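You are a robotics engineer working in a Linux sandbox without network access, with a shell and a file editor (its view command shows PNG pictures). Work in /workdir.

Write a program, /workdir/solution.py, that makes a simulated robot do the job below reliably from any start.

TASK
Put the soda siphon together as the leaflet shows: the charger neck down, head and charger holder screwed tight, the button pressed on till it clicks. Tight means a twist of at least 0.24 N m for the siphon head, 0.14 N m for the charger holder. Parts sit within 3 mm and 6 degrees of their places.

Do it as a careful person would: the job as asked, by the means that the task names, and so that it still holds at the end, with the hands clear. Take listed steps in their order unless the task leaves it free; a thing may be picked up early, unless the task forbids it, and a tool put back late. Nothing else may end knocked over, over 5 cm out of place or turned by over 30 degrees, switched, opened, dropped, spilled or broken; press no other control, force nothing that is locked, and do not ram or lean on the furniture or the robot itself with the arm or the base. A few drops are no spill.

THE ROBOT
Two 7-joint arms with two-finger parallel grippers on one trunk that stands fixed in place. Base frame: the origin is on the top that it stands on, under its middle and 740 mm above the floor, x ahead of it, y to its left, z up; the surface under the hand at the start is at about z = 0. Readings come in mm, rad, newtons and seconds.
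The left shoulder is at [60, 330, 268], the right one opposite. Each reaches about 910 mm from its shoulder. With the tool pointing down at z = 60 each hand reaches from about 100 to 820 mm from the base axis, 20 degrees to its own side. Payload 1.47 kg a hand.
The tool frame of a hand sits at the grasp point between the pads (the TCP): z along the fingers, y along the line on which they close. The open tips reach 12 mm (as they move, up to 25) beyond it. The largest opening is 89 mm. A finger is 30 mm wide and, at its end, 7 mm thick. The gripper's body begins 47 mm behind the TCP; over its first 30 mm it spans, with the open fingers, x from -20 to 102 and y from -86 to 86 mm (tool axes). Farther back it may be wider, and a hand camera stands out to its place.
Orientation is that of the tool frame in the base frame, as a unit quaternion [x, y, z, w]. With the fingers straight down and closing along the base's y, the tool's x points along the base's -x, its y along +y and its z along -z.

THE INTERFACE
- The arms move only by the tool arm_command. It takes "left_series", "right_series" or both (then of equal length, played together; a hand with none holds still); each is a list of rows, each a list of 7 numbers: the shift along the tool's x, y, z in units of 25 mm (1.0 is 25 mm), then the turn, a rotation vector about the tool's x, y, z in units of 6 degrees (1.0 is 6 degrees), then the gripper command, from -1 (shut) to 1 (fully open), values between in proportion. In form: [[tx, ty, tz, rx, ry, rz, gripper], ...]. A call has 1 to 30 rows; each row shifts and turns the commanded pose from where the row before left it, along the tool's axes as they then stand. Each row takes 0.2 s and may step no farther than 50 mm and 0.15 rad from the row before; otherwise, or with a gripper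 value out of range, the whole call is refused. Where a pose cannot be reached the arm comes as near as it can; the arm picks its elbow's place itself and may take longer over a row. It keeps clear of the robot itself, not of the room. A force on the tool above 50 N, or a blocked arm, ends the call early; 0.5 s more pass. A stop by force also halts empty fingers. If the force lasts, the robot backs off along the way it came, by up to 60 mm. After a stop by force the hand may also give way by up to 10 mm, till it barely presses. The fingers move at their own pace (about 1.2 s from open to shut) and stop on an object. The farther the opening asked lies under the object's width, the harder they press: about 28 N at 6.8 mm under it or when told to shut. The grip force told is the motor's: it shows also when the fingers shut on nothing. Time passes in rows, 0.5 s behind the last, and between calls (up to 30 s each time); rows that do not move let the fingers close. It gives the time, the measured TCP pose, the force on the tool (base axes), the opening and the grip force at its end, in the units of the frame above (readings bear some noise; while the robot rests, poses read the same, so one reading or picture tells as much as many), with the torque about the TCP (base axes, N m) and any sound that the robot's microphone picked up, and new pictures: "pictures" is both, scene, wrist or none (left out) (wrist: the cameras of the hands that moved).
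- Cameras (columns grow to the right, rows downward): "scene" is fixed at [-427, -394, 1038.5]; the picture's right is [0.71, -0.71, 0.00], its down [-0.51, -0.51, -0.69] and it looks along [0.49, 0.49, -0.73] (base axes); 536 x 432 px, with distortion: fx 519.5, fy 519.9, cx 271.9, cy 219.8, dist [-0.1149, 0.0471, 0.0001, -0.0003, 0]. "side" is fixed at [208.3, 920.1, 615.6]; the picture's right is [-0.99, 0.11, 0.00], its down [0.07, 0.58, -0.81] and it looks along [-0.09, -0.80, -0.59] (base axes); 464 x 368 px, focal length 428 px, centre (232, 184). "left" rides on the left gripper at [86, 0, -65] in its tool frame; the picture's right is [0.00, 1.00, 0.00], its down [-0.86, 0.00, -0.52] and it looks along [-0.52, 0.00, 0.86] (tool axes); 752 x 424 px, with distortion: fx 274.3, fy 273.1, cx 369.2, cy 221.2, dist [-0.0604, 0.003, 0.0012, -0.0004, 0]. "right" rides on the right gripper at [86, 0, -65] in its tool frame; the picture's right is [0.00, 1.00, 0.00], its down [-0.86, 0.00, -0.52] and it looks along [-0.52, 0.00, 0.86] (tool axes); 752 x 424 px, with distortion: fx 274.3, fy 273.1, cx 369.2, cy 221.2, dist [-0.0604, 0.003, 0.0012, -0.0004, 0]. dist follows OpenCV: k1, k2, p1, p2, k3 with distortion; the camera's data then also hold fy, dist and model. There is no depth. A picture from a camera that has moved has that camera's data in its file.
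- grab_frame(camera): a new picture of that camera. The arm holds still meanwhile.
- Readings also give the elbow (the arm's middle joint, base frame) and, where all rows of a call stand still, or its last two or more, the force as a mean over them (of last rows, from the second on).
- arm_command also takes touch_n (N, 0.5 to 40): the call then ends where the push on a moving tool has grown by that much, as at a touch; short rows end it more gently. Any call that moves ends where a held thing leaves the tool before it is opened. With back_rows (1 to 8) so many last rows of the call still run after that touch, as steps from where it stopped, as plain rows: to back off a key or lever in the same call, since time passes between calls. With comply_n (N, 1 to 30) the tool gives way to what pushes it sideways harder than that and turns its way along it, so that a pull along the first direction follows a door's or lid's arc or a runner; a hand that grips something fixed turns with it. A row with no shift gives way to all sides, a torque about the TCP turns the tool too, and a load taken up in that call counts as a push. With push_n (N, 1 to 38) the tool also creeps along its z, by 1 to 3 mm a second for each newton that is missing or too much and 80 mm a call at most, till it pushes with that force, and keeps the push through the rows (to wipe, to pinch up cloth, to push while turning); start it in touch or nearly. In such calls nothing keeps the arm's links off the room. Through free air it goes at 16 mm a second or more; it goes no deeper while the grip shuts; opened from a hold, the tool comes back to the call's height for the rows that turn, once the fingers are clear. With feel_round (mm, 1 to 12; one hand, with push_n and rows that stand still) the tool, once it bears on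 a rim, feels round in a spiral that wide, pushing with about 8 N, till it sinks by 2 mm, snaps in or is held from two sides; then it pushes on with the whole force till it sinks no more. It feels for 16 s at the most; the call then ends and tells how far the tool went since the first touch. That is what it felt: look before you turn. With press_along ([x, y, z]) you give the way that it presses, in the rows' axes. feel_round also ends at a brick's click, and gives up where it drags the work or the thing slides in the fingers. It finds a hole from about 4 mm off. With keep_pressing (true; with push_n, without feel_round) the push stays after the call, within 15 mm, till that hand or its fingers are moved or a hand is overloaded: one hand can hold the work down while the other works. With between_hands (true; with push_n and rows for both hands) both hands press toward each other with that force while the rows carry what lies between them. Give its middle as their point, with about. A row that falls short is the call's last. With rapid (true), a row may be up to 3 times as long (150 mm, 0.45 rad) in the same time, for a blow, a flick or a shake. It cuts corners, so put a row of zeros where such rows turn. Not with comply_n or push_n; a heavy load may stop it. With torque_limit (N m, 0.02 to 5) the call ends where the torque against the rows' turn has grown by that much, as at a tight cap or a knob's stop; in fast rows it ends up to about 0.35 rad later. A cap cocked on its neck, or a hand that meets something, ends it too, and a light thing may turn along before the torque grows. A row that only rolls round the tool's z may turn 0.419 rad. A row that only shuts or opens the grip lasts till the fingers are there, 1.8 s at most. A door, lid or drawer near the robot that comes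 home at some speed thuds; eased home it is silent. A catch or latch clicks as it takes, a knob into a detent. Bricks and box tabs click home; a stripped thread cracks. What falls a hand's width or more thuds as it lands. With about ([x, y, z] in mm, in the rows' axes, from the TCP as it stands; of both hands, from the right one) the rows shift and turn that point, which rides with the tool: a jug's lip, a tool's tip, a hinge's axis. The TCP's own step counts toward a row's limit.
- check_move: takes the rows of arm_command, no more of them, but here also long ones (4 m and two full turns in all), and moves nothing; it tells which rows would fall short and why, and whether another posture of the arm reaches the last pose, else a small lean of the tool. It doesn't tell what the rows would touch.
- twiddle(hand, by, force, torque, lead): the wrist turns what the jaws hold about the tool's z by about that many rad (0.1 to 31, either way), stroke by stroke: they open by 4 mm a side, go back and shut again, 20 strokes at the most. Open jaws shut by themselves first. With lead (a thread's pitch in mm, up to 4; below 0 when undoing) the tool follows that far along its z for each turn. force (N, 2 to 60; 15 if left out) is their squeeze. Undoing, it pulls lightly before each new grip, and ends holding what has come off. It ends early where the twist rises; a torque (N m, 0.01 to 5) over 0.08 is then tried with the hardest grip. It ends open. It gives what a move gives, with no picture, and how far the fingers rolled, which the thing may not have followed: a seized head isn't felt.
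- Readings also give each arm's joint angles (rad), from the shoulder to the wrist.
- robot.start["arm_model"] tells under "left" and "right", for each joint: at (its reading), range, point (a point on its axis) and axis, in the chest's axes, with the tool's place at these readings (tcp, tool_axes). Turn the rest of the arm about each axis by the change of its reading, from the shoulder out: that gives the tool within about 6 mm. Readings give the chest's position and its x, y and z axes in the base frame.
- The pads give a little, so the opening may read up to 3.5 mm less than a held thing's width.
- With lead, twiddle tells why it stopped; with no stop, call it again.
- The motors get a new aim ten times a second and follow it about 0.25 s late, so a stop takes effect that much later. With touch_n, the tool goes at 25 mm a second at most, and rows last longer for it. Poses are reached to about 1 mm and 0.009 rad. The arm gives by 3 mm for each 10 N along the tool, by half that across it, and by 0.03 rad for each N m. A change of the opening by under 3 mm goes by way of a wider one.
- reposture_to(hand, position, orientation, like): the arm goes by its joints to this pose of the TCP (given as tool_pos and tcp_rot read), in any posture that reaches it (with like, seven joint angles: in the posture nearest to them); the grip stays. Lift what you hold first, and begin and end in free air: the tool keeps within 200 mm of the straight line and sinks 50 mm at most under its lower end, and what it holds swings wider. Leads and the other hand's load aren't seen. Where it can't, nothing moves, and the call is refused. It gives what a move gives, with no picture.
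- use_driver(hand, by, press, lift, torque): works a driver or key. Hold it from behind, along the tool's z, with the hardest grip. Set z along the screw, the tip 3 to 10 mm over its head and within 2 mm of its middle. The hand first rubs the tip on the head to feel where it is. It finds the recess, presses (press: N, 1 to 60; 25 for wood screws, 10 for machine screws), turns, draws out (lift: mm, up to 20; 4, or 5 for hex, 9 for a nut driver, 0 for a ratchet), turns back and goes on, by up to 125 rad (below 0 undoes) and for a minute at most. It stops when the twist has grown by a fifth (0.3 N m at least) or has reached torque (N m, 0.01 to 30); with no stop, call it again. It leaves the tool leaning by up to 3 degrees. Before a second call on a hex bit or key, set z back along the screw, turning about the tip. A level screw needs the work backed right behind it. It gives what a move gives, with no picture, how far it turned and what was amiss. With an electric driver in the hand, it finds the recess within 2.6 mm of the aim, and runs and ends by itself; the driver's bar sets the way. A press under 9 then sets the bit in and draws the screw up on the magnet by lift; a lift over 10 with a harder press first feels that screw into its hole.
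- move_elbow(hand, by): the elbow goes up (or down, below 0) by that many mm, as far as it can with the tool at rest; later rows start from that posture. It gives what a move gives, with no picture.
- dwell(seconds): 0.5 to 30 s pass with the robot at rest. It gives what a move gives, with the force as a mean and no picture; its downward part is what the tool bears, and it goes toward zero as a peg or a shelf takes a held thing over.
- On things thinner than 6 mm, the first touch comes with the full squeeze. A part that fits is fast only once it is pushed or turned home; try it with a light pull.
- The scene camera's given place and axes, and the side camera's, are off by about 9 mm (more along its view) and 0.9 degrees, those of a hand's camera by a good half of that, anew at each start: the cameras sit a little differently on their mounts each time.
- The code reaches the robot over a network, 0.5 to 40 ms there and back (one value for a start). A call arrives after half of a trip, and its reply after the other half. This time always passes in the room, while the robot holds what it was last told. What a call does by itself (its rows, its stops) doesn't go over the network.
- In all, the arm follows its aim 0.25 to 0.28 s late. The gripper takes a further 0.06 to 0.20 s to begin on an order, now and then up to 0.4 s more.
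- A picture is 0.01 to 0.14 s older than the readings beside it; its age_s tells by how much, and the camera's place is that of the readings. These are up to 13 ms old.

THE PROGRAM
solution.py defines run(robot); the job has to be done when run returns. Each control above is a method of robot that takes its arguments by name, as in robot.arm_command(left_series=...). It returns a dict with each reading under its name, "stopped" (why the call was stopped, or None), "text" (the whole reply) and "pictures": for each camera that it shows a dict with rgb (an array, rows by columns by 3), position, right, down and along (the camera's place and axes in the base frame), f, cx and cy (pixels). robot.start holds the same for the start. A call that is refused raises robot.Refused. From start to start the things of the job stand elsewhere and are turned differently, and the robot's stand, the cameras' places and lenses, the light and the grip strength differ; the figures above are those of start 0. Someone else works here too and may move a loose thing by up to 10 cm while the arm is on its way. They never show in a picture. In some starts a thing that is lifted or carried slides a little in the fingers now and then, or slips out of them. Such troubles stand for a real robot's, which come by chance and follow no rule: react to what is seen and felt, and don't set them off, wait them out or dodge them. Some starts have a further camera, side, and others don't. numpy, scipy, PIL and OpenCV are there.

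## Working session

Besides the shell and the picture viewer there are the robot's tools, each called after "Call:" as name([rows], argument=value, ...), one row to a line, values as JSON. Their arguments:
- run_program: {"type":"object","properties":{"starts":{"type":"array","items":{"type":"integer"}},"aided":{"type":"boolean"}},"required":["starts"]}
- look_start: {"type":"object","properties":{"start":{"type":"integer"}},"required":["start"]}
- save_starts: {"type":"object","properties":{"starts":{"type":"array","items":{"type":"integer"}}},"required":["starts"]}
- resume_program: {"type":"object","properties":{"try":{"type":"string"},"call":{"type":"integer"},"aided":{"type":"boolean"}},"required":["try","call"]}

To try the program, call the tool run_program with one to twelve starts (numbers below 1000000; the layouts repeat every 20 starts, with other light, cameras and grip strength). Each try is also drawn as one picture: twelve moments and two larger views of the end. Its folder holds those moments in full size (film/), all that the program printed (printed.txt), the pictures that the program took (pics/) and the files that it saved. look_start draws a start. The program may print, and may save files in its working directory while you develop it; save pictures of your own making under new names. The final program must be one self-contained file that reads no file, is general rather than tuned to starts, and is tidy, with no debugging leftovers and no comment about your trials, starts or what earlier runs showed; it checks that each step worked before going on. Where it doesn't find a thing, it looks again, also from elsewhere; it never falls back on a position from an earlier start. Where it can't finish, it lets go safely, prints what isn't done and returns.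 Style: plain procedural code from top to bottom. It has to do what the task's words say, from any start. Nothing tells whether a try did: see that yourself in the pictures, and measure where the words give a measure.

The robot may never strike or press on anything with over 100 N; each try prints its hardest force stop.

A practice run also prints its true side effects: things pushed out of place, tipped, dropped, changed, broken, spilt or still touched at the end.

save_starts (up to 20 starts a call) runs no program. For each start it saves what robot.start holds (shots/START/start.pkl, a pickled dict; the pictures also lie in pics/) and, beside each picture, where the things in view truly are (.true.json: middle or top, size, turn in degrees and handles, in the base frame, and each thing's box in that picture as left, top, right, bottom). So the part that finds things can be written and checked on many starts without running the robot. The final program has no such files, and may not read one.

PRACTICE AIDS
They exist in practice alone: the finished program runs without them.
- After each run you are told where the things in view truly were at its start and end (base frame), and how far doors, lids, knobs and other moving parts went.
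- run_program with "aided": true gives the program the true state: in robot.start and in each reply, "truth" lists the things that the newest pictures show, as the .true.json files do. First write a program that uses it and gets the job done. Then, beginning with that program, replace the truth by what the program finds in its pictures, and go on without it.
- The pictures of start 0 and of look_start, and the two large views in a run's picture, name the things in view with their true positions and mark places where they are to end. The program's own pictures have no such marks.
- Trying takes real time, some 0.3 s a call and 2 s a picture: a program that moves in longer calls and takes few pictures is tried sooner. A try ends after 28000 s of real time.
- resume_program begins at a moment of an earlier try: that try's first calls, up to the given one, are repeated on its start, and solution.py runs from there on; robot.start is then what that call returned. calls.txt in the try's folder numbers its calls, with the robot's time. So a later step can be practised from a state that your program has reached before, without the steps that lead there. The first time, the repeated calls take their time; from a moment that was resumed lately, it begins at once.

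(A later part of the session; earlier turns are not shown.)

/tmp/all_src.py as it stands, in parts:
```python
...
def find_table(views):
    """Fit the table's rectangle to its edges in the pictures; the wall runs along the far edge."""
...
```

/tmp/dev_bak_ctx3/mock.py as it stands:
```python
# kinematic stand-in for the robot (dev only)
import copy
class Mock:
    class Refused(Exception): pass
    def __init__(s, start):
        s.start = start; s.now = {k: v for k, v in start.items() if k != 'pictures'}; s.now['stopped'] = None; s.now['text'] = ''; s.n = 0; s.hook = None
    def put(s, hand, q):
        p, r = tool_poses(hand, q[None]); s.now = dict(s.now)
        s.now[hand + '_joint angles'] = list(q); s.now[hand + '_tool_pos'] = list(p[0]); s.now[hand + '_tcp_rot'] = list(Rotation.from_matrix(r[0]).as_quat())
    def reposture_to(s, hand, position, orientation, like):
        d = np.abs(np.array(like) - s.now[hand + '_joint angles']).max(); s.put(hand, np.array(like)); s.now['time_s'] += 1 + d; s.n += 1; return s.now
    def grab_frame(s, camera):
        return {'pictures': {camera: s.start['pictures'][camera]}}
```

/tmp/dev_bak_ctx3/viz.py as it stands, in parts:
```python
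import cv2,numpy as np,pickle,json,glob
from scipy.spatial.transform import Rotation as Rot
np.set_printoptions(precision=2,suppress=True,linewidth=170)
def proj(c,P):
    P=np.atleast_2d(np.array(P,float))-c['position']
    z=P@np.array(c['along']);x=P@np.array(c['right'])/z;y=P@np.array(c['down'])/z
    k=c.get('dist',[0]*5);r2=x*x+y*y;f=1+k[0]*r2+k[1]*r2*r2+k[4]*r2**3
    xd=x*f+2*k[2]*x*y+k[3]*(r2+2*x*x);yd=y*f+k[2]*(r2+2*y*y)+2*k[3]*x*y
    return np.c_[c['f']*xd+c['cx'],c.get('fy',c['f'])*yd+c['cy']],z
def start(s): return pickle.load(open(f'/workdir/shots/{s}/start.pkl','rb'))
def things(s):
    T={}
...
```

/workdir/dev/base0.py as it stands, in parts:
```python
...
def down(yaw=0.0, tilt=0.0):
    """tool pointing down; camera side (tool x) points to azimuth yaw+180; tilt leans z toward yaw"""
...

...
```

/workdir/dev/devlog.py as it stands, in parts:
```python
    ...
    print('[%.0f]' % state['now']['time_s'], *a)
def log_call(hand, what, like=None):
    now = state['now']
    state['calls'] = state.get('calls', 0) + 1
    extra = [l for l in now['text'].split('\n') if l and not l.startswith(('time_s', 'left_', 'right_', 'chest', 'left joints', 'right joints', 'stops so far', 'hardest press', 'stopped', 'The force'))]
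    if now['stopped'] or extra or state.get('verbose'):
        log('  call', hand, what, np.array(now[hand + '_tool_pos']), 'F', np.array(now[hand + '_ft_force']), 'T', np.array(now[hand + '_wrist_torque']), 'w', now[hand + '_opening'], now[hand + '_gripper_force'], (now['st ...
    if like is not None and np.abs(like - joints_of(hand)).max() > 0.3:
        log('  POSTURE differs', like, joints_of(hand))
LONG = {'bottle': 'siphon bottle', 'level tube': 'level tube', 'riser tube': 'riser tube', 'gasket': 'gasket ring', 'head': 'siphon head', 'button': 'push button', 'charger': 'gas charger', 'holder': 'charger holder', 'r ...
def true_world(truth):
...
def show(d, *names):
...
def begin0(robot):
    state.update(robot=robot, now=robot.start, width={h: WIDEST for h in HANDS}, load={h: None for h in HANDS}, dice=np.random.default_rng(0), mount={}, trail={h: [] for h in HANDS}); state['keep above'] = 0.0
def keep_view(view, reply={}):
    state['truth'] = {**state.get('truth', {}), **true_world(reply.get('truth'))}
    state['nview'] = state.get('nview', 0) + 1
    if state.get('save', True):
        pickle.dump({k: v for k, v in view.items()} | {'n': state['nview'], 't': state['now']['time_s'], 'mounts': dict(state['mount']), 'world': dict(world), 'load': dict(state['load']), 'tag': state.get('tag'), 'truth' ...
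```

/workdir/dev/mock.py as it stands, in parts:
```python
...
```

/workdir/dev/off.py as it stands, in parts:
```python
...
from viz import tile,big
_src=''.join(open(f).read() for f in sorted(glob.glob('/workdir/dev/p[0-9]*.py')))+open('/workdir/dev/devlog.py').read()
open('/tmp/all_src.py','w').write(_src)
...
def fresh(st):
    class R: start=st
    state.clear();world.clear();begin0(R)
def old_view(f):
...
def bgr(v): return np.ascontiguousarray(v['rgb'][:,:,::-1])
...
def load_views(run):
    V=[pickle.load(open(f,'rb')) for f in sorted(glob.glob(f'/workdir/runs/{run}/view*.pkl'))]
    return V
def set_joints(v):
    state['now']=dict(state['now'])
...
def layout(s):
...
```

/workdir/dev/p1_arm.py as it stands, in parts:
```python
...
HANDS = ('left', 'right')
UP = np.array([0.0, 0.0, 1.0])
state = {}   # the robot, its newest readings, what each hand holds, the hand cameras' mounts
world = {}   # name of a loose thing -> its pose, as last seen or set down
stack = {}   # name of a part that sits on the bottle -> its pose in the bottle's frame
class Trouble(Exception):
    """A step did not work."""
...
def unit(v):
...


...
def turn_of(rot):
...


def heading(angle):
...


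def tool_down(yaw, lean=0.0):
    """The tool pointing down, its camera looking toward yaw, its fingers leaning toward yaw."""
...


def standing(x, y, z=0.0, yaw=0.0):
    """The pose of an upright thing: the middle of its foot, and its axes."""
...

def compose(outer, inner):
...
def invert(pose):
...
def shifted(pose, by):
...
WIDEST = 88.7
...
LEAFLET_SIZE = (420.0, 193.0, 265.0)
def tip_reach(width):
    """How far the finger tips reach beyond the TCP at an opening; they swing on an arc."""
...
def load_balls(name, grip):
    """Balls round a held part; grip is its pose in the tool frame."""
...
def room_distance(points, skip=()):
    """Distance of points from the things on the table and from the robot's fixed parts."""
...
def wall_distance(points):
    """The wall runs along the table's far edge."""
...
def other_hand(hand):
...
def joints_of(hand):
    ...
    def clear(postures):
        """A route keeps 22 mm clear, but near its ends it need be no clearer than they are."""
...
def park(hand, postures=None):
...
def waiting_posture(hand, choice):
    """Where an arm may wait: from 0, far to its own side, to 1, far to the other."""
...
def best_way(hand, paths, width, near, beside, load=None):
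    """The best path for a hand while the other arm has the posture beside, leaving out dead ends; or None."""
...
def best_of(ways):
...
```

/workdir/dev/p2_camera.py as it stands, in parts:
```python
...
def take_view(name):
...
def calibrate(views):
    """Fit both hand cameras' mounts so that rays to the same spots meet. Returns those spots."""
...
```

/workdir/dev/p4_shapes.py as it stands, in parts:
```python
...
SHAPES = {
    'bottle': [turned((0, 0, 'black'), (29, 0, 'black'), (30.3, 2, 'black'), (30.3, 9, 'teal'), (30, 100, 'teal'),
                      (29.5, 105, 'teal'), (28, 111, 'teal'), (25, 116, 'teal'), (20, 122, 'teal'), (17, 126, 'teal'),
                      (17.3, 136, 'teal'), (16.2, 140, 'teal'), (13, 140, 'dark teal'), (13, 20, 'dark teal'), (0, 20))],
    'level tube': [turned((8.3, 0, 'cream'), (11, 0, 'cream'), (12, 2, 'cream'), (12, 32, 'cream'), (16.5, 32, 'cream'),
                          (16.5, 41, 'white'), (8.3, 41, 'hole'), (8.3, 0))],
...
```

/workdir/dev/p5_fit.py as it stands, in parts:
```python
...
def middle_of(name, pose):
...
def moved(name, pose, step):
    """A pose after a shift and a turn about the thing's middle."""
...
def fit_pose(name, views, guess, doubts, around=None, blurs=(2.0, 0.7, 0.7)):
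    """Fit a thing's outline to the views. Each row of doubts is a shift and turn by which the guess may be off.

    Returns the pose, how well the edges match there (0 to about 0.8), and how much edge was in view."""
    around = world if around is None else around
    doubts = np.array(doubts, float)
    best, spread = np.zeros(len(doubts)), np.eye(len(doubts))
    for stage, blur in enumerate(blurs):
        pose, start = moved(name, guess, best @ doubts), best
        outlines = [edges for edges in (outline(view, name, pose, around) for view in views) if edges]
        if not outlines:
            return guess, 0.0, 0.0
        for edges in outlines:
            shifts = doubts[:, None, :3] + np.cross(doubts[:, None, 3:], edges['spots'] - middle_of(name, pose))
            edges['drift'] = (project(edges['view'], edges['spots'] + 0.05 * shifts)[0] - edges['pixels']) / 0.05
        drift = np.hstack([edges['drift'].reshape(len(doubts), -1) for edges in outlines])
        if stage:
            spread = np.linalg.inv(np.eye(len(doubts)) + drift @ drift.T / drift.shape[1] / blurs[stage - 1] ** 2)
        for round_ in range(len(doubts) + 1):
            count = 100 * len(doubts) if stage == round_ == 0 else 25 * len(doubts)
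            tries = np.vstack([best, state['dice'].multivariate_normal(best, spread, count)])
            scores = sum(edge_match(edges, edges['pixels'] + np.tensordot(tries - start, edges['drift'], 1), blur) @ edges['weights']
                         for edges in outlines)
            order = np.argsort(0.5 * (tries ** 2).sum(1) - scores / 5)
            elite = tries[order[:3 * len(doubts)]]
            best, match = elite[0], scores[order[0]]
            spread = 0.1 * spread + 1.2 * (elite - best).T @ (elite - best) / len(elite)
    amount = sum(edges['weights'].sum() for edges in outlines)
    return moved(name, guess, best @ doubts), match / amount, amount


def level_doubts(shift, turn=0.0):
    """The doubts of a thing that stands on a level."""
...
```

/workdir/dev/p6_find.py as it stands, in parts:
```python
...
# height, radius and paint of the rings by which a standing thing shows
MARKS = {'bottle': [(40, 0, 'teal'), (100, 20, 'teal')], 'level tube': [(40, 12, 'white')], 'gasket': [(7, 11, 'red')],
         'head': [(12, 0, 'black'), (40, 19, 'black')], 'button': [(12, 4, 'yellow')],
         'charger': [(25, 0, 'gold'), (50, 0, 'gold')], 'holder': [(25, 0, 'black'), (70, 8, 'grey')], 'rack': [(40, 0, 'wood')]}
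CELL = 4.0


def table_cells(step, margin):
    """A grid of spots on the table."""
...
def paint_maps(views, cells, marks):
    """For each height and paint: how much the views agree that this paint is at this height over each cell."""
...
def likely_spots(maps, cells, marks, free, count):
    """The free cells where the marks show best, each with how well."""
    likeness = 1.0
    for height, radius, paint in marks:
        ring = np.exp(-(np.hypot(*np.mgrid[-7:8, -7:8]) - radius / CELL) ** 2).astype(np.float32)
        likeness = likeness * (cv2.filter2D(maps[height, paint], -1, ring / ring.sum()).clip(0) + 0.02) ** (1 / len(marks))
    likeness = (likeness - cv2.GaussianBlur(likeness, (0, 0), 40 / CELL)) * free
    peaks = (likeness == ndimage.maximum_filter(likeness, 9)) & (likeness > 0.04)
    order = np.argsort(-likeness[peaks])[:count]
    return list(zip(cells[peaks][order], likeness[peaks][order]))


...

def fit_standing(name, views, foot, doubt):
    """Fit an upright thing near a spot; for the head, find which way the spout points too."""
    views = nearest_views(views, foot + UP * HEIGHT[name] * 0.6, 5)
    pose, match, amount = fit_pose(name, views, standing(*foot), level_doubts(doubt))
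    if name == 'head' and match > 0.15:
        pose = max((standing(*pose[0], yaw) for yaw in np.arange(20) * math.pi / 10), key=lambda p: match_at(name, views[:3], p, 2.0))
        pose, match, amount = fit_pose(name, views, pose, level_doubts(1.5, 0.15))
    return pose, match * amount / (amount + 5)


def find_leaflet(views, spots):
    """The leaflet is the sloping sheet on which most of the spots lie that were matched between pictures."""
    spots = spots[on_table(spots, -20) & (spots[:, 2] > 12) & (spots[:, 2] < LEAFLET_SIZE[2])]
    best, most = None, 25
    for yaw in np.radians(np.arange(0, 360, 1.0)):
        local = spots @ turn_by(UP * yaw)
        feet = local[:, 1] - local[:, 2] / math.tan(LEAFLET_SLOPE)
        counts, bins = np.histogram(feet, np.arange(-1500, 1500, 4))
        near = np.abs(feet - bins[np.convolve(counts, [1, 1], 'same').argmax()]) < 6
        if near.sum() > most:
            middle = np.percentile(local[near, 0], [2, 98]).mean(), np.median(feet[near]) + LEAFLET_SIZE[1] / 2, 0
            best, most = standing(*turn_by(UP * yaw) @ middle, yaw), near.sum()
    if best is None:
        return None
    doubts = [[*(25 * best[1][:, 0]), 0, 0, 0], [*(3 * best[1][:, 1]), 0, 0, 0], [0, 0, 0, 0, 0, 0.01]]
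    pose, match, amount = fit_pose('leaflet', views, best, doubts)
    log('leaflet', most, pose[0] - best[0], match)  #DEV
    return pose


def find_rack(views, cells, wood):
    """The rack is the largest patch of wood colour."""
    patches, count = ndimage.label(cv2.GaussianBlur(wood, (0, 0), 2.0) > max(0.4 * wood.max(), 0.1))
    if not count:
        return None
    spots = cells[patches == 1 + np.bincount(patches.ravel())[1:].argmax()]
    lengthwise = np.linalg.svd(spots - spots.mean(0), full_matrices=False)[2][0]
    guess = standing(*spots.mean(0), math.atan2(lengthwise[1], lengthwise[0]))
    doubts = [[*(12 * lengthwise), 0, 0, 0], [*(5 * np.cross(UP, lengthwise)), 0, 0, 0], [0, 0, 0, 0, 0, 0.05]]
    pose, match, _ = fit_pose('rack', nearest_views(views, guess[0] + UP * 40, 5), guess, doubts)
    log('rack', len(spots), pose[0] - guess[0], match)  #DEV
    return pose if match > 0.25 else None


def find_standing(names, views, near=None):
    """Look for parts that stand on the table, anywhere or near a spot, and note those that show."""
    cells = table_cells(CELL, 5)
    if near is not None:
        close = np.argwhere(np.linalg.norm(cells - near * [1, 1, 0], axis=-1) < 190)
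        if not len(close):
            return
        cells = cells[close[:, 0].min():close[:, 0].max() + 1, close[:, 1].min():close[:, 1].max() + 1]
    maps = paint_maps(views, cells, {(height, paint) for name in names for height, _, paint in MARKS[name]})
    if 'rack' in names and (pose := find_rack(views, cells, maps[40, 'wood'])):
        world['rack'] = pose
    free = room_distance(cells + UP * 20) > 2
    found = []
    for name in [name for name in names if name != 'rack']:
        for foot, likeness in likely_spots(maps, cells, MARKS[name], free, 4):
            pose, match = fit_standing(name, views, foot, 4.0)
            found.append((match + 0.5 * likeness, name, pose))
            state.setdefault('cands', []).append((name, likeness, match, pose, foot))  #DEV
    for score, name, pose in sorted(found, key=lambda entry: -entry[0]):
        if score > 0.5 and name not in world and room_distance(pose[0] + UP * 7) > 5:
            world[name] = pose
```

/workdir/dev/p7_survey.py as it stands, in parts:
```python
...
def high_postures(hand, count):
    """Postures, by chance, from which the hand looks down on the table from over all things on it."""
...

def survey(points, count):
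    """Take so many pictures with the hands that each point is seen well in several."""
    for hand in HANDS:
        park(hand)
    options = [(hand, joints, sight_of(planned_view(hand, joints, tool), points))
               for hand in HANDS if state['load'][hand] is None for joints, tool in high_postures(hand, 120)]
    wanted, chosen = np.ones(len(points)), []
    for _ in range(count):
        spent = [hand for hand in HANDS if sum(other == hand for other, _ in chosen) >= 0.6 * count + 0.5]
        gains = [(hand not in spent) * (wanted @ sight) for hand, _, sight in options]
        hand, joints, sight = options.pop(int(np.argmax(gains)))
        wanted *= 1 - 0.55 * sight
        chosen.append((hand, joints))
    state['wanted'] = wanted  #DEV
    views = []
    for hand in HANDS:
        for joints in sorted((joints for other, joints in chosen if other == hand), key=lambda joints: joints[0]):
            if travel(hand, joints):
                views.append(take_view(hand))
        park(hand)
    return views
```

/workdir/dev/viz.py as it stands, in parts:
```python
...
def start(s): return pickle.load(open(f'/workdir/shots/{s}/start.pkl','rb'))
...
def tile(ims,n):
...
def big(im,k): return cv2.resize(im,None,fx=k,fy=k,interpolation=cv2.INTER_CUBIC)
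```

```bash
cd /workdir; python - <<'E'
def sub(f,a,b,n=1):
    s=open(f).read(); assert s.count(a)>=1,(f,a); open(f,'w').write(s.replace(a,b) if n==0 else s.replace(a,b,n))
f='/workdir/dev/p6_find.py'
sub(f,"""MARKS = {'bottle': [(40, 0, 'teal'), (100, 20, 'teal')], 'level tube': [(40, 12, 'white')], 'gasket': [(7, 11, 'red')],
         'head': [(12, 0, 'black'), (40, 19, 'black')], 'button': [(12, 4, 'yellow')],
         'charger': [(25, 0, 'gold'), (50, 0, 'gold')], 'holder': [(25, 0, 'black'), (70, 8, 'grey')], 'rack': [(40, 0, 'wood')]}
""","""MARKS = {'rack': [(40, 0, 'wood')], 'bottle': [(40, 0, 'teal'), (100, 20, 'teal')], 'head': [(12, 0, 'black'), (40, 19, 'black')],
         'gasket': [(7, 11, 'red')], 'charger': [(25, 0, 'gold'), (50, 0, 'gold')], 'button': [(12, 4, 'yellow')],
         'holder': [(25, 0, 'black'), (70, 8, 'grey')], 'level tube': [(40, 12, 'white')]}
""")
sub(f,"""def fit_standing(name, views, foot, doubt):""","""def has_spout(name):
    return name == 'head' or (name == 'bottle' and 'head' in stack)


def fit_standing(name, views, foot, doubt):""")
sub(f,"""    pose, match, amount = fit_pose(name, views, standing(*foot), level_doubts(doubt))
    if name == 'head' and match > 0.15:""","""    pose, match = fit_pose(name, views, standing(*foot), level_doubts(doubt))
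    if has_spout(name) and match > 0.15:""")
sub(f,"""        pose, match, amount = fit_pose(name, views, pose, level_doubts(1.5, 0.15))
    return pose, match * amount / (amount + 5)""","""        pose, match = fit_pose(name, views, pose, level_doubts(1.5, 0.15))
    return pose, match""")
sub(f,"pose, match, amount = fit_pose('leaflet'","pose, match = fit_pose('leaflet'")
sub(f,"pose, match, _ = fit_pose('rack'","pose, match = fit_pose('rack'")
s=open(f).read(); i=s.index('def find_standing(')
s=s[:i]+'''def find_standing(names, views, near=None):
    """Look for things that stand on the table or in the rack, anywhere or near a spot, and note those that show."""
    cells = table_cells(CELL, 5)
    if near is not None:
        close = np.argwhere(np.linalg.norm(cells - near * [1, 1, 0], axis=-1) < 150)
        if not len(close):
            return
        cells = cells[close[:, 0].min():close[:, 0].max() + 1, close[:, 1].min():close[:, 1].max() + 1]
    maps = paint_maps(views, cells, {(height, paint) for name in names for height, _, paint in MARKS.get(name, ())})
    if 'rack' in names and (pose := find_rack(views, cells, maps[40, 'wood'])):
        world['rack'] = pose
    for name in [name for name in (*list(MARKS)[1:], 'riser tube') if name in names]:
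        if name in MARKS:
            feet = likely_spots(maps, cells, MARKS[name], room_distance(cells + UP * 20) > 2, 8)
        else:
            feet = [world['rack'][0] + UP * 6] if 'rack' in world else []
        best = SHOWS
        for foot in feet:
            pose, match = fit_standing(name, views, foot, 4.0)
            state.setdefault('cands', []).append((name, 0, match, pose, foot))  #DEV
            if match > best:
                best, found = match, pose
            if best > 0.5:
                break
        if best > SHOWS:
            world[name] = found
            log_found(name, best)  #DEV
'''
open(f,'w').write(s)
sub(f,"""    \"\"\"The free cells where the marks show best, each with how well.\"\"\"""","""    \"\"\"The free cells where the marks show best.\"\"\"""")
sub(f,"""    order = np.argsort(-likeness[peaks])[:count]
    return list(zip(cells[peaks][order], likeness[peaks][order]))""","""    return cells[peaks][np.argsort(-likeness[peaks])[:count]]""")
sub(f,"CELL = 4.0\n","CELL = 4.0\nSHOWS = 0.36   # an outline that matches better than this is the thing's\n")
f='/workdir/dev/p5_fit.py'
sub(f,"Returns the pose, how well the edges match there (0 to about 0.8), and how much edge was in view.","Returns the pose, and how well the edges match there (0 to about 0.8).")
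sub(f,"return guess, 0.0, 0.0","return guess, 0.0")
sub(f,"""    amount = sum(edges['weights'].sum() for edges in outlines)
    return moved(name, guess, best @ doubts), match / amount, amount""","""    return moved(name, guess, best @ doubts), match / (5 + sum(edges['weights'].sum() for edges in outlines))""")
f='/workdir/dev/p7_survey.py'
sub(f,"""def survey(points, count):
    \"\"\"Take so many pictures with the hands that each point is seen well in several.\"\"\"
    for hand in HANDS:
        park(hand)
""","""def survey(count, near=None):
    \"\"\"Take so many pictures with the free hands that the table, or its part near a spot, is seen well in several.\"\"\"
    points = table_cells(35, 20).reshape(-1, 3) + UP * 20
    if near is None:
        points = points[wall_distance(points) > 200]
    else:
        points = points[np.argsort(np.linalg.norm(points - near, axis=1))[:50]]
    points = points[room_distance(points) > 15]
    free = [hand for hand in HANDS if state['load'][hand] is None]
    for hand in HANDS:
        park(hand)
""")
sub(f,"for hand in HANDS if state['load'][hand] is None for joints, tool in high_postures(hand, 120)]","for hand in free for joints, tool in high_postures(hand, 120)]")
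sub(f,"""    for _ in range(count):
        spent""","""    for _ in range(min(count, len(options))):
        spent""")
sub(f,"gains = [(hand not in spent) * (wanted @ sight) for hand, _, sight in options]","gains = [(0.2 if hand in spent else 1.0) * (wanted @ sight) for hand, _, sight in options]")
sub(f,"""    state['wanted'] = wanted  #DEV
    views = []
    for hand in HANDS:""","""    views = []
    for hand in free:""")
open(f,'a').write('''

def take_stock(start_views):
    """Find the table, how the hand cameras sit, and the things. Till then the arms stay over all of them."""
    find_table(start_views)
    state['keep above'] = LEAFLET_SIZE[2] + 10
    views = [view for view in start_views if view['name'] in HANDS]
    for count in (12, 8, 8):
        views += survey(count)
        spots = calibrate(views[-20:])
        if 'leaflet' not in world and (pose := find_leaflet(views, spots)):
            world['leaflet'] = pose
        if 'leaflet' in world:
            find_standing([name for name in (*MARKS, 'riser tube') if name not in world], views)
        if len(world) == len(SHAPES):
            state['keep above'] = 0.0
            return
    raise Trouble('not found: ' + ', '.join(name for name in SHAPES if name not in world))


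def search(name):
    """Look for a thing that has gone: round where it was last, then all over the table."""
    for count, near in ((4, state['last seen'][name]), (12, None)):
        find_standing([name] + ['rack'] * (name == 'riser tube'), survey(count, near), near)
        if name in world:
            return
    raise Trouble(f'the {name} was not found')


def look_at(hand, name):
    """Take a close picture of a thing and note where it stands. Returns the picture and how far that is from where it stood."""
    view, before = take_view(hand), world[name]
    pose, match = fit_pose(name, [view], before, level_doubts(4.0, 0.12 * has_spout(name)))
    log_fit('look', name, pose, match)  #DEV
    if match > SHOWS + 0.08:
        world[name] = pose
    else:
        state['last seen'][name] = world.pop(name)[0]
        find_standing([name] + ['rack'] * (name == 'riser tube'), [view], before[0])
    if name not in world or np.linalg.norm(world[name][0] - before[0]) > 8:
        raise Trouble(f'the {name} is not where it was')
    return view, world[name][0] - before[0]


def measure_load(view):
    """Find how the held part sits between the fingers: it may have slid along the pads, or swung on them."""
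    hand, (name, grip), (place, rot) = view['name'], view['held'], view['tool']
    pose = compose(view['tool'], grip)
    swing = 0.04 * rot[:, 1]
    doubts = [[*(2.0 * rot[:, 0]), 0, 0, 0], [*(2.0 * rot[:, 2]), 0, 0, 0], [*(0.5 * rot[:, 1]), 0, 0, 0],
              [*np.cross(swing, middle_of(name, pose) - place - 18 * rot[:, 2]), *swing]]
    pose, match = fit_pose(name, [view], pose, doubts + [[0, 0, 0, *(0.05 * pose[1][:, 2])]] * has_spout(name))
    log_load(name, compose(view['tool'], grip), pose, match, rot)  #DEV
    if match > SHOWS:
        state['load'][hand] = name, compose(invert(view['tool']), pose)


def measure_seated(view, name):
    """Find how a part sits on the bottle. Returns whether it shows there."""
    place = stack.pop(name)
    doubts = level_doubts(1.0) + [[0, 0, 3.0, 0, 0, 0]]
    pose, match = fit_pose(name, [view], compose(world['bottle'], place), doubts)
    log_fit('seated', name, pose, match)  #DEV
    stack[name] = place
    return compose(invert(world['bottle']), pose)[0] if match > SHOWS else None
''')
E
cat > dev/p8_plan.py <<'E'


# ---------------------------------------------------------------- the parts' measures, and plans for handling them

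ORDER = ('level tube', 'riser tube', 'gasket', 'head', 'button', 'charger', 'holder')

# height of the finger tips over a part's foot, its width there, and the fingers' opening round it
GRASP = {'bottle': (124, 35, 58), 'level tube': (32, 32, 52), 'riser tube': (124, 12, 38), 'gasket': (1, 31, 50),
         'head': (50, 26, 44), 'button': (3, 19, 38), 'charger': (35, 18, 38), 'holder': (38, 36, 54)}

# in the bottle's frame: where a part's foot comes to rest, its height at the first touch, and how much higher it may be let go
SEAT = {'level tube': ((0, 0, 108), 140, 4), 'riser tube': ((0, 0, 29), 149, 4), 'gasket': ((0, 0, 152), 165, 3),
        'head': ((0, 0, 137.2), 165, 4), 'button': ((42, 0, 174), 183, 2), 'charger': ((0, 0, 174), 198, 6),
        'holder': ((0, 0, 186), 238, 14)}

# height of a screwed part's foot when tight, and of the finger tips over it; the twist that it is given
THREAD = {'head': (128, 52, 0.36), 'holder': (174, 42, 0.24)}
PITCH = 3.0
SPOUT_ROOM = 1.1   # the angle that the spout keeps from the hand that holds the bottle

YAWS = np.arange(18) * math.pi / 9
GOOD = 20.0        # the rating of a way that needs no better one


def yaw_of(rot):
    return math.atan2(rot[1, 0], rot[0, 0])


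def gripping(name, yaw, lean):
    """The tool on a part, in the part's frame. A leaning hand takes it near the pads' lower corner."""
    height, width, _ = GRASP[name]
    rot, aside = tool_down(yaw, lean), np.clip(25 * lean, -10, 10)
    return UP * (height + (15 - abs(aside)) * abs(math.sin(lean))) - rot @ [aside, 0, tip_reach(width)], rot


def lifts_clear(name, offsets):
    """Whether a part touches nothing when it is taken from its place by way of these offsets."""
    balls = load_balls(name, world[name])
    along = np.vstack([np.linspace(a, b, 5) for a, b in zip(offsets, offsets[1:])])
    gaps = (room_distance(balls[:, :3] + along[:, None], (name, 'rack') if name == 'riser tube' else (name,)) - balls[:, 3]).min(1)
    return gaps.min() > min(gaps[-1] - 1, 4)


def grasp_paths(name, lean):
    """Paths from hovering to gripping: from above, or sidelong to a part that stands under something."""
    tools = [compose(world[name], gripping(name, yaw, lean)) for yaw in YAWS]
    above = np.outer((95, 40, 0) if name == 'riser tube' else (70, 30, 0), UP)
    if lifts_clear(name, above):
        return [[shifted(tool, by) for by in above] for tool in tools]
    backs = [np.copysign(1, lean) * unit(tool[1][:, 0] * [1, 1, 0]) for tool in tools]
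    sidelong = [[80 * back + 45 * UP, 50 * back + 8 * UP, 8 * UP, 0 * UP] for back in backs]
    return [[shifted(tool, by) for by in offsets] for tool, offsets in zip(tools, sidelong) if lifts_clear(name, offsets)]


def seat_of(name, site):
    """Where a part's foot is to rest, and the height from which on it may touch. The bottle's seat is the site."""
    if name == 'bottle':
        return site, 4.0
    return compose(world['bottle'], standing(*SEAT[name][0]))[0], SEAT[name][1]


def plan_placing(name, hand, grip, site=None, waits=(0.0, 0.5, 1.0)):
    """The way of a held part to its seat: by a spot from which the camera sees both, then straight down."""
    foot, touch = seat_of(name, site)
    paths = []
    for yaw in YAWS:
        seated = compose(standing(*foot, yaw), invert(grip))
        over = shifted(seated, UP * (touch + 25 - foot[2]))
        paths.append([shifted(over, -45 * unit(over[1][:, 0] * [1, 1, 0])), over, seated])
    for wait in waits:
        way = best_way(hand, paths, GRASP[name][2], ('bottle',) * (name != 'bottle'), waiting_posture(other_hand(hand), wait), (name, grip))
        if way:
            return way
    return None


def plan_grasp(name, site=None, waits=(0.0, 0.5, 1.0)):
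    """The way to take a part, with the hand as upright as may be, such that it can be put on its seat too."""
    best = None
    for wait in waits:
        for leans in ((0.0,), (0.25, -0.25), (0.5, -0.5), (0.8, -0.8), (1.05, -1.05)):
            for lean in leans:
                paths = grasp_paths(name, lean)
                for hand in HANDS:
                    way = best_way(hand, paths, GRASP[name][2], (name,), waiting_posture(other_hand(hand), wait))
                    if way and (best is None or way['rating'] - 12 * abs(lean) > best['rating']):
                        pose = world.pop(name)
                        onward = plan_placing(name, hand, compose(invert(way['path'][-1]), pose), site, waits[:1])
                        world[name] = pose
                        if onward:
                            way['rating'] = min(way['rating'], onward['rating'] + 5) - 12 * abs(lean)
                            best = best_of([best, way])
            if best and best['rating'] > GOOD - 12 * abs(leans[0]) - 4:
                return best
        if best and best['rating'] > 6:
            break
    return best


def turning_pose(name, yaw, foot_height):
    """The tool straight on a part that is being screwed on."""
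    return world['bottle'][0] + UP * (foot_height + THREAD[name][1] + tip_reach(GRASP[name][1])), tool_down(yaw)


def plan_turning(name, hands=HANDS):
    """The way to screw a part on from above, in strokes as long as there is room for."""
    ways = []
    for stroke in (5.4, 3.6, 1.8):
        paths = [[turning_pose(name, yaw, stack[name][0][2] + 50)]
                 + [turning_pose(name, yaw - angle, THREAD[name][0] + 4) for angle in np.arange(0, stroke + 0.1, 0.9)] for yaw in YAWS]
        for hand in hands:
            way = best_way(hand, paths, GRASP[name][2], ('bottle',), waiting_posture(other_hand(hand), 0.0))
            ways.append(way and dict(way, stroke=stroke, rating=way['rating'] - 2 * (5.4 - stroke)))
        if (best := best_of(ways)) and best['rating'] > GOOD - 5:
            break
    return best


def plan_hold(hand, beside, spout=None):
    """The way for a hand to hold the bottle from the side, away from the spout if its direction is given."""
    paths = []
    for yaw in np.arange(24) * math.pi / 12:
        if spout is None or math.cos(spout - 0.35 - (yaw + math.pi)) < math.cos(SPOUT_ROOM + 0.35):
            paths += [[(world['bottle'][0] + UP * (92 + up) - (8 + back) * heading(yaw), tool_down(yaw, math.pi / 2 - 0.4))
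                       for back, up in ((90, 40), (45, 8), (0, 0))]]
    parts = dict(stack)
    stack.clear()
    way = best_way(hand, paths, WIDEST, ('bottle',), beside)
    stack.update(parts)
    return way and dict(way, beside=None)


def plan_screwing(name):
    """The way to screw a part on with that hand which best leaves the other one room to hold the bottle."""
    ways = []
    for hand in HANDS:
        way = plan_turning(name, [hand])
        if way:
            hold = plan_hold(other_hand(hand), way['postures'][1])
            ways.append(dict(way, hold=hold, rating=min(way['rating'], hold['rating'] + 5) if hold else way['rating'] - 30))
    return best_of(ways)


def site_rating(site, to_beat):
    """Go through the job in thought with the bottle at a site; returns the rating of its hardest step."""
    things, rating = dict(world), np.inf
    world['bottle'] = standing(*site)
    for name in ORDER:
        ways = [plan_grasp(name, waits=(0.0,))]
        del world[name]
        stack[name] = standing(*SEAT[name][0])
        ways += [plan_screwing(name)] if name in THREAD else []
        rating = min(rating, *[way['rating'] if way else -50.0 for way in ways])
        log('   site', site[:2], name, [way and (way['hand'], round(way['rating'])) for way in ways])  #DEV
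        if rating <= to_beat:
            break
    stack.clear()
    world.update(things)
    return rating
E
cat > /tmp/t20.py <<'E'
import sys,time; sys.path.insert(0,'/workdir/dev')
from off import *
L=[]
def log(*a): L.append(a)
for s in map(int,sys.argv[1:]):
    layout(s); t=time.time(); L.clear()
    r=site_rating(world['bottle'][0],-100)
    print(s,'%.1fs'%(time.time()-t),world['bottle'][0][:2],'%.0f'%r,' '.join(a[2][:4]+':'+'/'.join('%s%d'%(w[0][0],w[1]) if w else '-' for w in a[3]) for a in L),flush=True)
E
python - <<'E'
f='/workdir/dev/devlog.py'
s=open(f).read()
i=s.index('def log_call('); j=s.index('LONG =')
s=s[:i]+'''def log_call(hand):
    now = state['now']
    extra = [l for l in now['text'].split('\\n') if l and not l.startswith(('time_s', 'left_', 'right_', 'chest', 'left joints', 'right joints', 'stops so far', 'hardest press', 'stopped', 'The force', 'truth'))]
    if now['stopped'] or extra or state.get('verbose'):
        log('  call', hand, np.array(now[hand + '_tool_pos']), 'F', np.array(now[hand + '_ft_force']), 'Tz', now[hand + '_wrist_torque'][2], 'w', now[hand + '_opening'], now[hand + '_gripper_force'], (now['stopped'] or '')[:90], str(extra or '')[:200])
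def log_posture(hand, like):
    if np.abs(like - joints_of(hand)).max() > 0.3:
        log('  POSTURE differs', like, joints_of(hand))
def true_off(name, pose):
    t = state.get('fresh', {}).get(name)
    if t is None: return ''
    return 'off truth %s' % (pose[0] - t[0]) + (' yaw %.0f' % math.degrees((yaw_of(pose[1]) - yaw_of(t[1]) + math.pi) % (2 * math.pi) - math.pi) if name == 'head' else '') + ' true tilt %s' % state['tilts'].get(name)
def log_found(name, match):
    t = state.get('truth', {}).get(name)
    log('found', name, world[name][0], '%.2f' % match, '' if t is None else 'off %s' % (world[name][0] - t[0]))
def log_fit(what, name, pose, match):
    log(' ', what, name, pose[0], '%.2f' % match, true_off(name, pose), 'head ' + true_off('head', compose(pose, stack['head'])) if name == 'bottle' and 'head' in stack else '')
def log_load(name, before, pose, match, rot):
    log('  load', name, 'slid', (pose[0] - before[0]) @ rot, 'swung %.1f' % np.degrees(turn_of(pose[1] @ before[1].T) @ rot[:, 1]), '%.2f' % match, true_off(name, pose), '| before', true_off(name, before))
'''+s[j:]
s=s.replace("""mount={}, trail={h: [] for h in HANDS}); state['keep above'] = 0.0""","""mount={}, trail={h: [] for h in HANDS}, heard=''); state.update({'keep above': 0.0, 'dead ends': [], 'last seen': {}})""")
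s=s.replace("""    state['truth'] = {**state.get('truth', {}), **true_world(reply.get('truth'))}
""","""    state['fresh'] = true_world(reply.get('truth')); state['truth'] = {**state.get('truth', {}), **state['fresh']}
    state['tilts'] = {k: t['tilt'] for k, v in LONG.items() for t in reply.get('truth') or [] if t['name'] == v}
""")
s=s.replace("'world': dict(world),","'world': dict(world), 'stack': dict(stack),")
open(f,'w').write(s)
f='/workdir/dev/off.py'
s=open(f).read().replace("world.clear();","world.clear(); stack.clear();")
s=s.replace("""    return V
def set_joints""","""    for v in V: v.setdefault('held',None)
    return V
def set_joints""")
open(f,'w').write(s)
E
(python /tmp/t20.py 0 1 2 3 4 5 6 7 8 9 > /tmp/a.txt 2>&1 & OMP_NUM_THREADS=1 python /tmp/t20.py 10 11 12 13 14 15 16 17 18 19 > /tmp/b.txt 2>&1; wait); cat /tmp/a.txt /tmp/b.txt
```

```text
[0]    site [349. 228.] level tube [('left', 25)]
[0]    site [349. 228.] riser tube [('left', 26)]
[0]    site [349. 228.] gasket [('left', 36)]
[0]    site [349. 228.] head [('right', 26), ('left', 26)]
[0]    site [349. 228.] button [('right', 19)]
[0]    site [349. 228.] charger [('right', 36)]
[0]    site [349. 228.] holder [('left', 36), ('left', 26)]
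0 6.2s [349. 228.] 19 
[0]    site [ 222. -381.] level tube [('left', 14)]
[0]    site [ 222. -381.] riser tube [('right', 32)]
[0]    site [ 222. -381.] gasket [('right', 20)]
[0]    site [ 222. -381.] head [('right', 35), ('right', 17)]
[0]    site [ 222. -381.] button [('right', 21)]
[0]    site [ 222. -381.] charger [('right', 36)]
[0]    site [ 222. -381.] holder [('right', 24), ('right', 26)]
1 5.1s [ 222. -381.] 14 
[0]    site [228. 177.] level tube [('left', 21)]
[0]    site [228. 177.] riser tube [('left', 36)]
[0]    site [228. 177.] gasket [('right', 22)]
[0]    site [228. 177.] head [('right', 18), ('right', 22)]
[0]    site [228. 177.] button [('right', 21)]
[0]    site [228. 177.] charger [('left', 36)]
[0]    site [228. 177.] holder [('left', 27), ('right', 21)]
2 7.5s [228. 177.] 18 
[0]    site [ 283. -324.] level tube [('left', 36)]
[0]    site [ 283. -324.] riser tube [('right', 29)]
[0]    site [ 283. -324.] gasket [('left', 26)]
[0]    site [ 283. -324.] head [('right', 13), ('right', 26)]
[0]    site [ 283. -324.] button [('right', 33)]
[0]    site [ 283. -324.] charger [('right', 33)]
[0]    site [ 283. -324.] holder [('right', 25), ('right', 26)]
3 5.4s [ 283. -324.] 13 
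[0]    site [157. 119.] level tube [('left', 21)]
[0]    site [157. 119.] riser tube [('left', 36)]
[0]    site [157. 119.] gasket [('right', 18)]
[0]    site [157. 119.] head [('right', 35), ('left', 27)]
[0]    site [157. 119.] button [('left', 36)]
[0]    site [157. 119.] charger [('left', 26)]
[0]    site [157. 119.] holder [('left', 36), ('right', 27)]
4 6.3s [157. 119.] 18 
[0]    site [ 287. -189.] level tube [('left', 35)]
[0]    site [ 287. -189.] riser tube [('right', 30)]
[0]    site [ 287. -189.] gasket [('right', 33)]
[0]    site [ 287. -189.] head [('right', 24), ('left', 26)]
[0]    site [ 287. -189.] button [('left', 12)]
[0]    site [ 287. -189.] charger [('left', 36)]
[0]    site [ 287. -189.] holder [('right', 22), ('left', 26)]
5 7.7s [ 287. -189.] 12 
[0]    site [ 23. 200.] level tube [('left', 29)]
[0]    site [ 23. 200.] riser tube [('left', 31)]
[0]    site [ 23. 200.] gasket [('left', 22)]
[0]    site [ 23. 200.] head [('left', 27), ('left', 17)]
[0]    site [ 23. 200.] button [('left', 23)]
[0]    site [ 23. 200.] charger [('left', 31)]
[0]    site [ 23. 200.] holder [('left', 20), ('left', 16)]
6 4.9s [ 23. 200.] 16 
[0]    site [ 165. -130.] level tube [('left', 36)]
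[0]    site [ 165. -130.] riser tube [('right', 36)]
[0]    site [ 165. -130.] gasket [('right', 36)]
[0]    site [ 165. -130.] head [('left', 35), ('right', 25)]
[0]    site [ 165. -130.] button [('right', 33)]
[0]    site [ 165. -130.] charger [('left', 36)]
[0]    site [ 165. -130.] holder [('right', 19), ('left', 25)]
7 5.1s [ 165. -130.] 19 
[0]    site [ 235. -134.] level tube [('right', 28)]
[0]    site [ 235. -134.] riser tube [('right', 36)]
[0]    site [ 235. -134.] gasket [('right', 26)]
[0]    site [ 235. -134.] head [('left', 29), ('right', 24)]
[0]    site [ 235. -134.] button [('right', 36)]
[0]    site [ 235. -134.] charger [('right', 21)]
[0]    site [ 235. -134.] holder [('right', 22), ('right', 24)]
8 5.9s [ 235. -134.] 21 
[0]    site [267. 303.] level tube [('left', 35)]
[0]    site [267. 303.] riser tube [('left', 36)]
[0]    site [267. 303.] gasket [('left', 19)]
[0]    site [267. 303.] head [('right', 24), ('left', 26)]
[0]    site [267. 303.] button [('left', 36)]
[0]    site [267. 303.] charger [('left', 32)]
[0]    site [267. 303.] holder [('right', 32), ('left', 26)]
9 6.0s [267. 303.] 19 
[0]    site [104. -96.] level tube [('left', 36)]
[0]    site [104. -96.] riser tube [('right', 36)]
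[0]    site [104. -96.] gasket [('left', 15)]
[0]    site [104. -96.] head [('left', 35), ('right', 27)]
[0]    site [104. -96.] button [('left', 32)]
[0]    site [104. -96.] charger [('left', 18)]
[0]    site [104. -96.] holder [('right', 24), ('right', 27)]
10 9.0s [104. -96.] 15 
[0]    site [229. 256.] level tube [('left', 33)]
[0]    site [229. 256.] riser tube [('left', 35)]
[0]    site [229. 256.] gasket [('left', 27)]
[0]    site [229. 256.] head [None, ('left', 18)]
[0]    site [229. 256.] button [('left', 28)]
[0]    site [229. 256.] charger [('left', 23)]
[0]    site [229. 256.] holder [('left', 16), ('left', 20)]
11 5.7s [229. 256.] -50 
[0]    site [250.  66.] level tube [('left', 36)]
[0]    site [250.  66.] riser tube [('left', 36)]
[0]    site [250.  66.] gasket [('right', 36)]
[0]    site [250.  66.] head [('left', 26), ('right', 27)]
[0]    site [250.  66.] button [('left', 24)]
[0]    site [250.  66.] charger [('left', 36)]
[0]    site [250.  66.] holder [('right', 23), ('right', 27)]
12 5.2s [250.  66.] 23 
[0]    site [249. 425.] level tube [('left', 25)]
[0]    site [249. 425.] riser tube [('left', 36)]
[0]    site [249. 425.] gasket [('left', 33)]
[0]    site [249. 425.] head [('left', 31), ('left', 25)]
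[0]    site [249. 425.] button [('left', 18)]
[0]    site [249. 425.] charger [('left', 36)]
[0]    site [249. 425.] holder [('left', 23), ('left', 25)]
13 4.5s [249. 425.] 18 
[0]    site [ 128. -173.] level tube [('right', 32)]
[0]    site [ 128. -173.] riser tube [('right', 34)]
[0]    site [ 128. -173.] gasket [('right', 34)]
[0]    site [ 128. -173.] head [('right', 26), ('right', 20)]
[0]    site [ 128. -173.] button [('right', 35)]
[0]    site [ 128. -173.] charger [('right', 36)]
[0]    site [ 128. -173.] holder [('right', 22), ('right', 26)]
14 5.8s [ 128. -173.] 20 
[0]    site [331. 156.] level tube [('right', 36)]
[0]    site [331. 156.] riser tube [('left', 36)]
[0]    site [331. 156.] gasket [('left', 36)]
[0]    site [331. 156.] head [('left', 32), ('right', 27)]
[0]    site [331. 156.] button [('right', 24)]
[0]    site [331. 156.] charger [('right', 36)]
[0]    site [331. 156.] holder [('right', 36), ('right', 27)]
15 10.1s [331. 156.] 24 
[0]    site [ 254. -195.] level tube [('right', 29)]
[0]    site [ 254. -195.] riser tube [('left', 27)]
[0]    site [ 254. -195.] gasket [('left', 23)]
[0]    site [ 254. -195.] head [('right', 21), ('right', 25)]
[0]    site [ 254. -195.] button [('left', 19)]
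[0]    site [ 254. -195.] charger [('right', 36)]
[0]    site [ 254. -195.] holder [('left', 27), ('right', 25)]
16 5.0s [ 254. -195.] 19 
[0]    site [157.  64.] level tube [('right', 35)]
[0]    site [157.  64.] riser tube [('left', 36)]
[0]    site [157.  64.] gasket [('left', 29)]
[0]    site [157.  64.] head [('right', 31), ('left', 27)]
[0]    site [157.  64.] button [('left', 32)]
[0]    site [157.  64.] charger [('left', 23)]
[0]    site [157.  64.] holder [('left', 28), ('left', 27)]
17 5.8s [157.  64.] 23 
[0]    site [ 334. -496.] level tube [('right', 19)]
[0]    site [ 334. -496.] riser tube [('right', 25)]
[0]    site [ 334. -496.] gasket [('right', 20)]
[0]    site [ 334. -496.] head [('right', 35), ('right', 25)]
[0]    site [ 334. -496.] button [('right', 32)]
[0]    site [ 334. -496.] charger [('right', 36)]
[0]    site [ 334. -496.] holder [('right', 36), ('right', 25)]
18 4.3s [ 334. -496.] 19 
[0]    site [103. 232.] level tube [('left', 15)]
[0]    site [103. 232.] riser tube [('left', 22)]
[0]    site [103. 232.] gasket [('left', 13)]
[0]    site [103. 232.] head [('left', 23), None]
[0]    site [103. 232.] button [('left', 24)]
[0]    site [103. 232.] charger [('left', 32)]
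[0]    site [103. 232.] holder [('left', 26), None]
19 8.1s [103. 232.] -50 
```

```bash
cd /workdir; sed -i 's/^def log(\*a): L.append(a)/import off\noff.log=lambda *a: L.append(a)/' /tmp/t20.py; cat > /tmp/t21.py <<'E'
import sys,time; sys.path.insert(0,'/workdir/dev')
from off import *
layout(11); name='head'
for n in ('level tube','riser tube','gasket'): del world[n]; stack[n]=standing(*SEAT[n][0])
print(world['head'][0], yaw_of(world['head'][1]))
for lean in (0,.25,-.25,.5,-.5,.8,-.8,1.05,-1.05,1.25,-1.25):
    P=grasp_paths(name,lean)
    out=[]
    for h in HANDS:
        w=best_way(h,P,44,(name,),waiting_posture(other_hand(h),0))
        if w:
            pose=world.pop(name); o=plan_placing(name,h,compose(invert(w['path'][-1]),pose)); world[name]=pose
            out.append((h,round(w['rating']),w['path'][-1][1][:,2],o and round(o['rating'])))
    print(lean,len(P),len(P[0]) if P else 0,out)
im=bgr({'rgb':viz.start(11)['pictures']['scene']['rgb']})
ims=[big(bgr({'rgb':viz.start(s)['pictures'][c]['rgb']}),1.6) for s in (11,31) for c in viz.start(s)['pictures'] if c in('scene','side')]
cv2.imwrite('/workdir/v/a.png',tile(ims,2))
E
python /tmp/t21.py
```

```text
[-84.98 -44.94   0.  ] -0.9948376736367678
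0 0 0 []
0.25 0 0 []
-0.25 0 0 []
0.5 0 0 []
-0.5 0 0 []
0.8 0 0 []
-0.8 0 0 []
1.05 0 0 []
-1.05 0 0 []
1.25 0 0 []
-1.25 0 0 []
```

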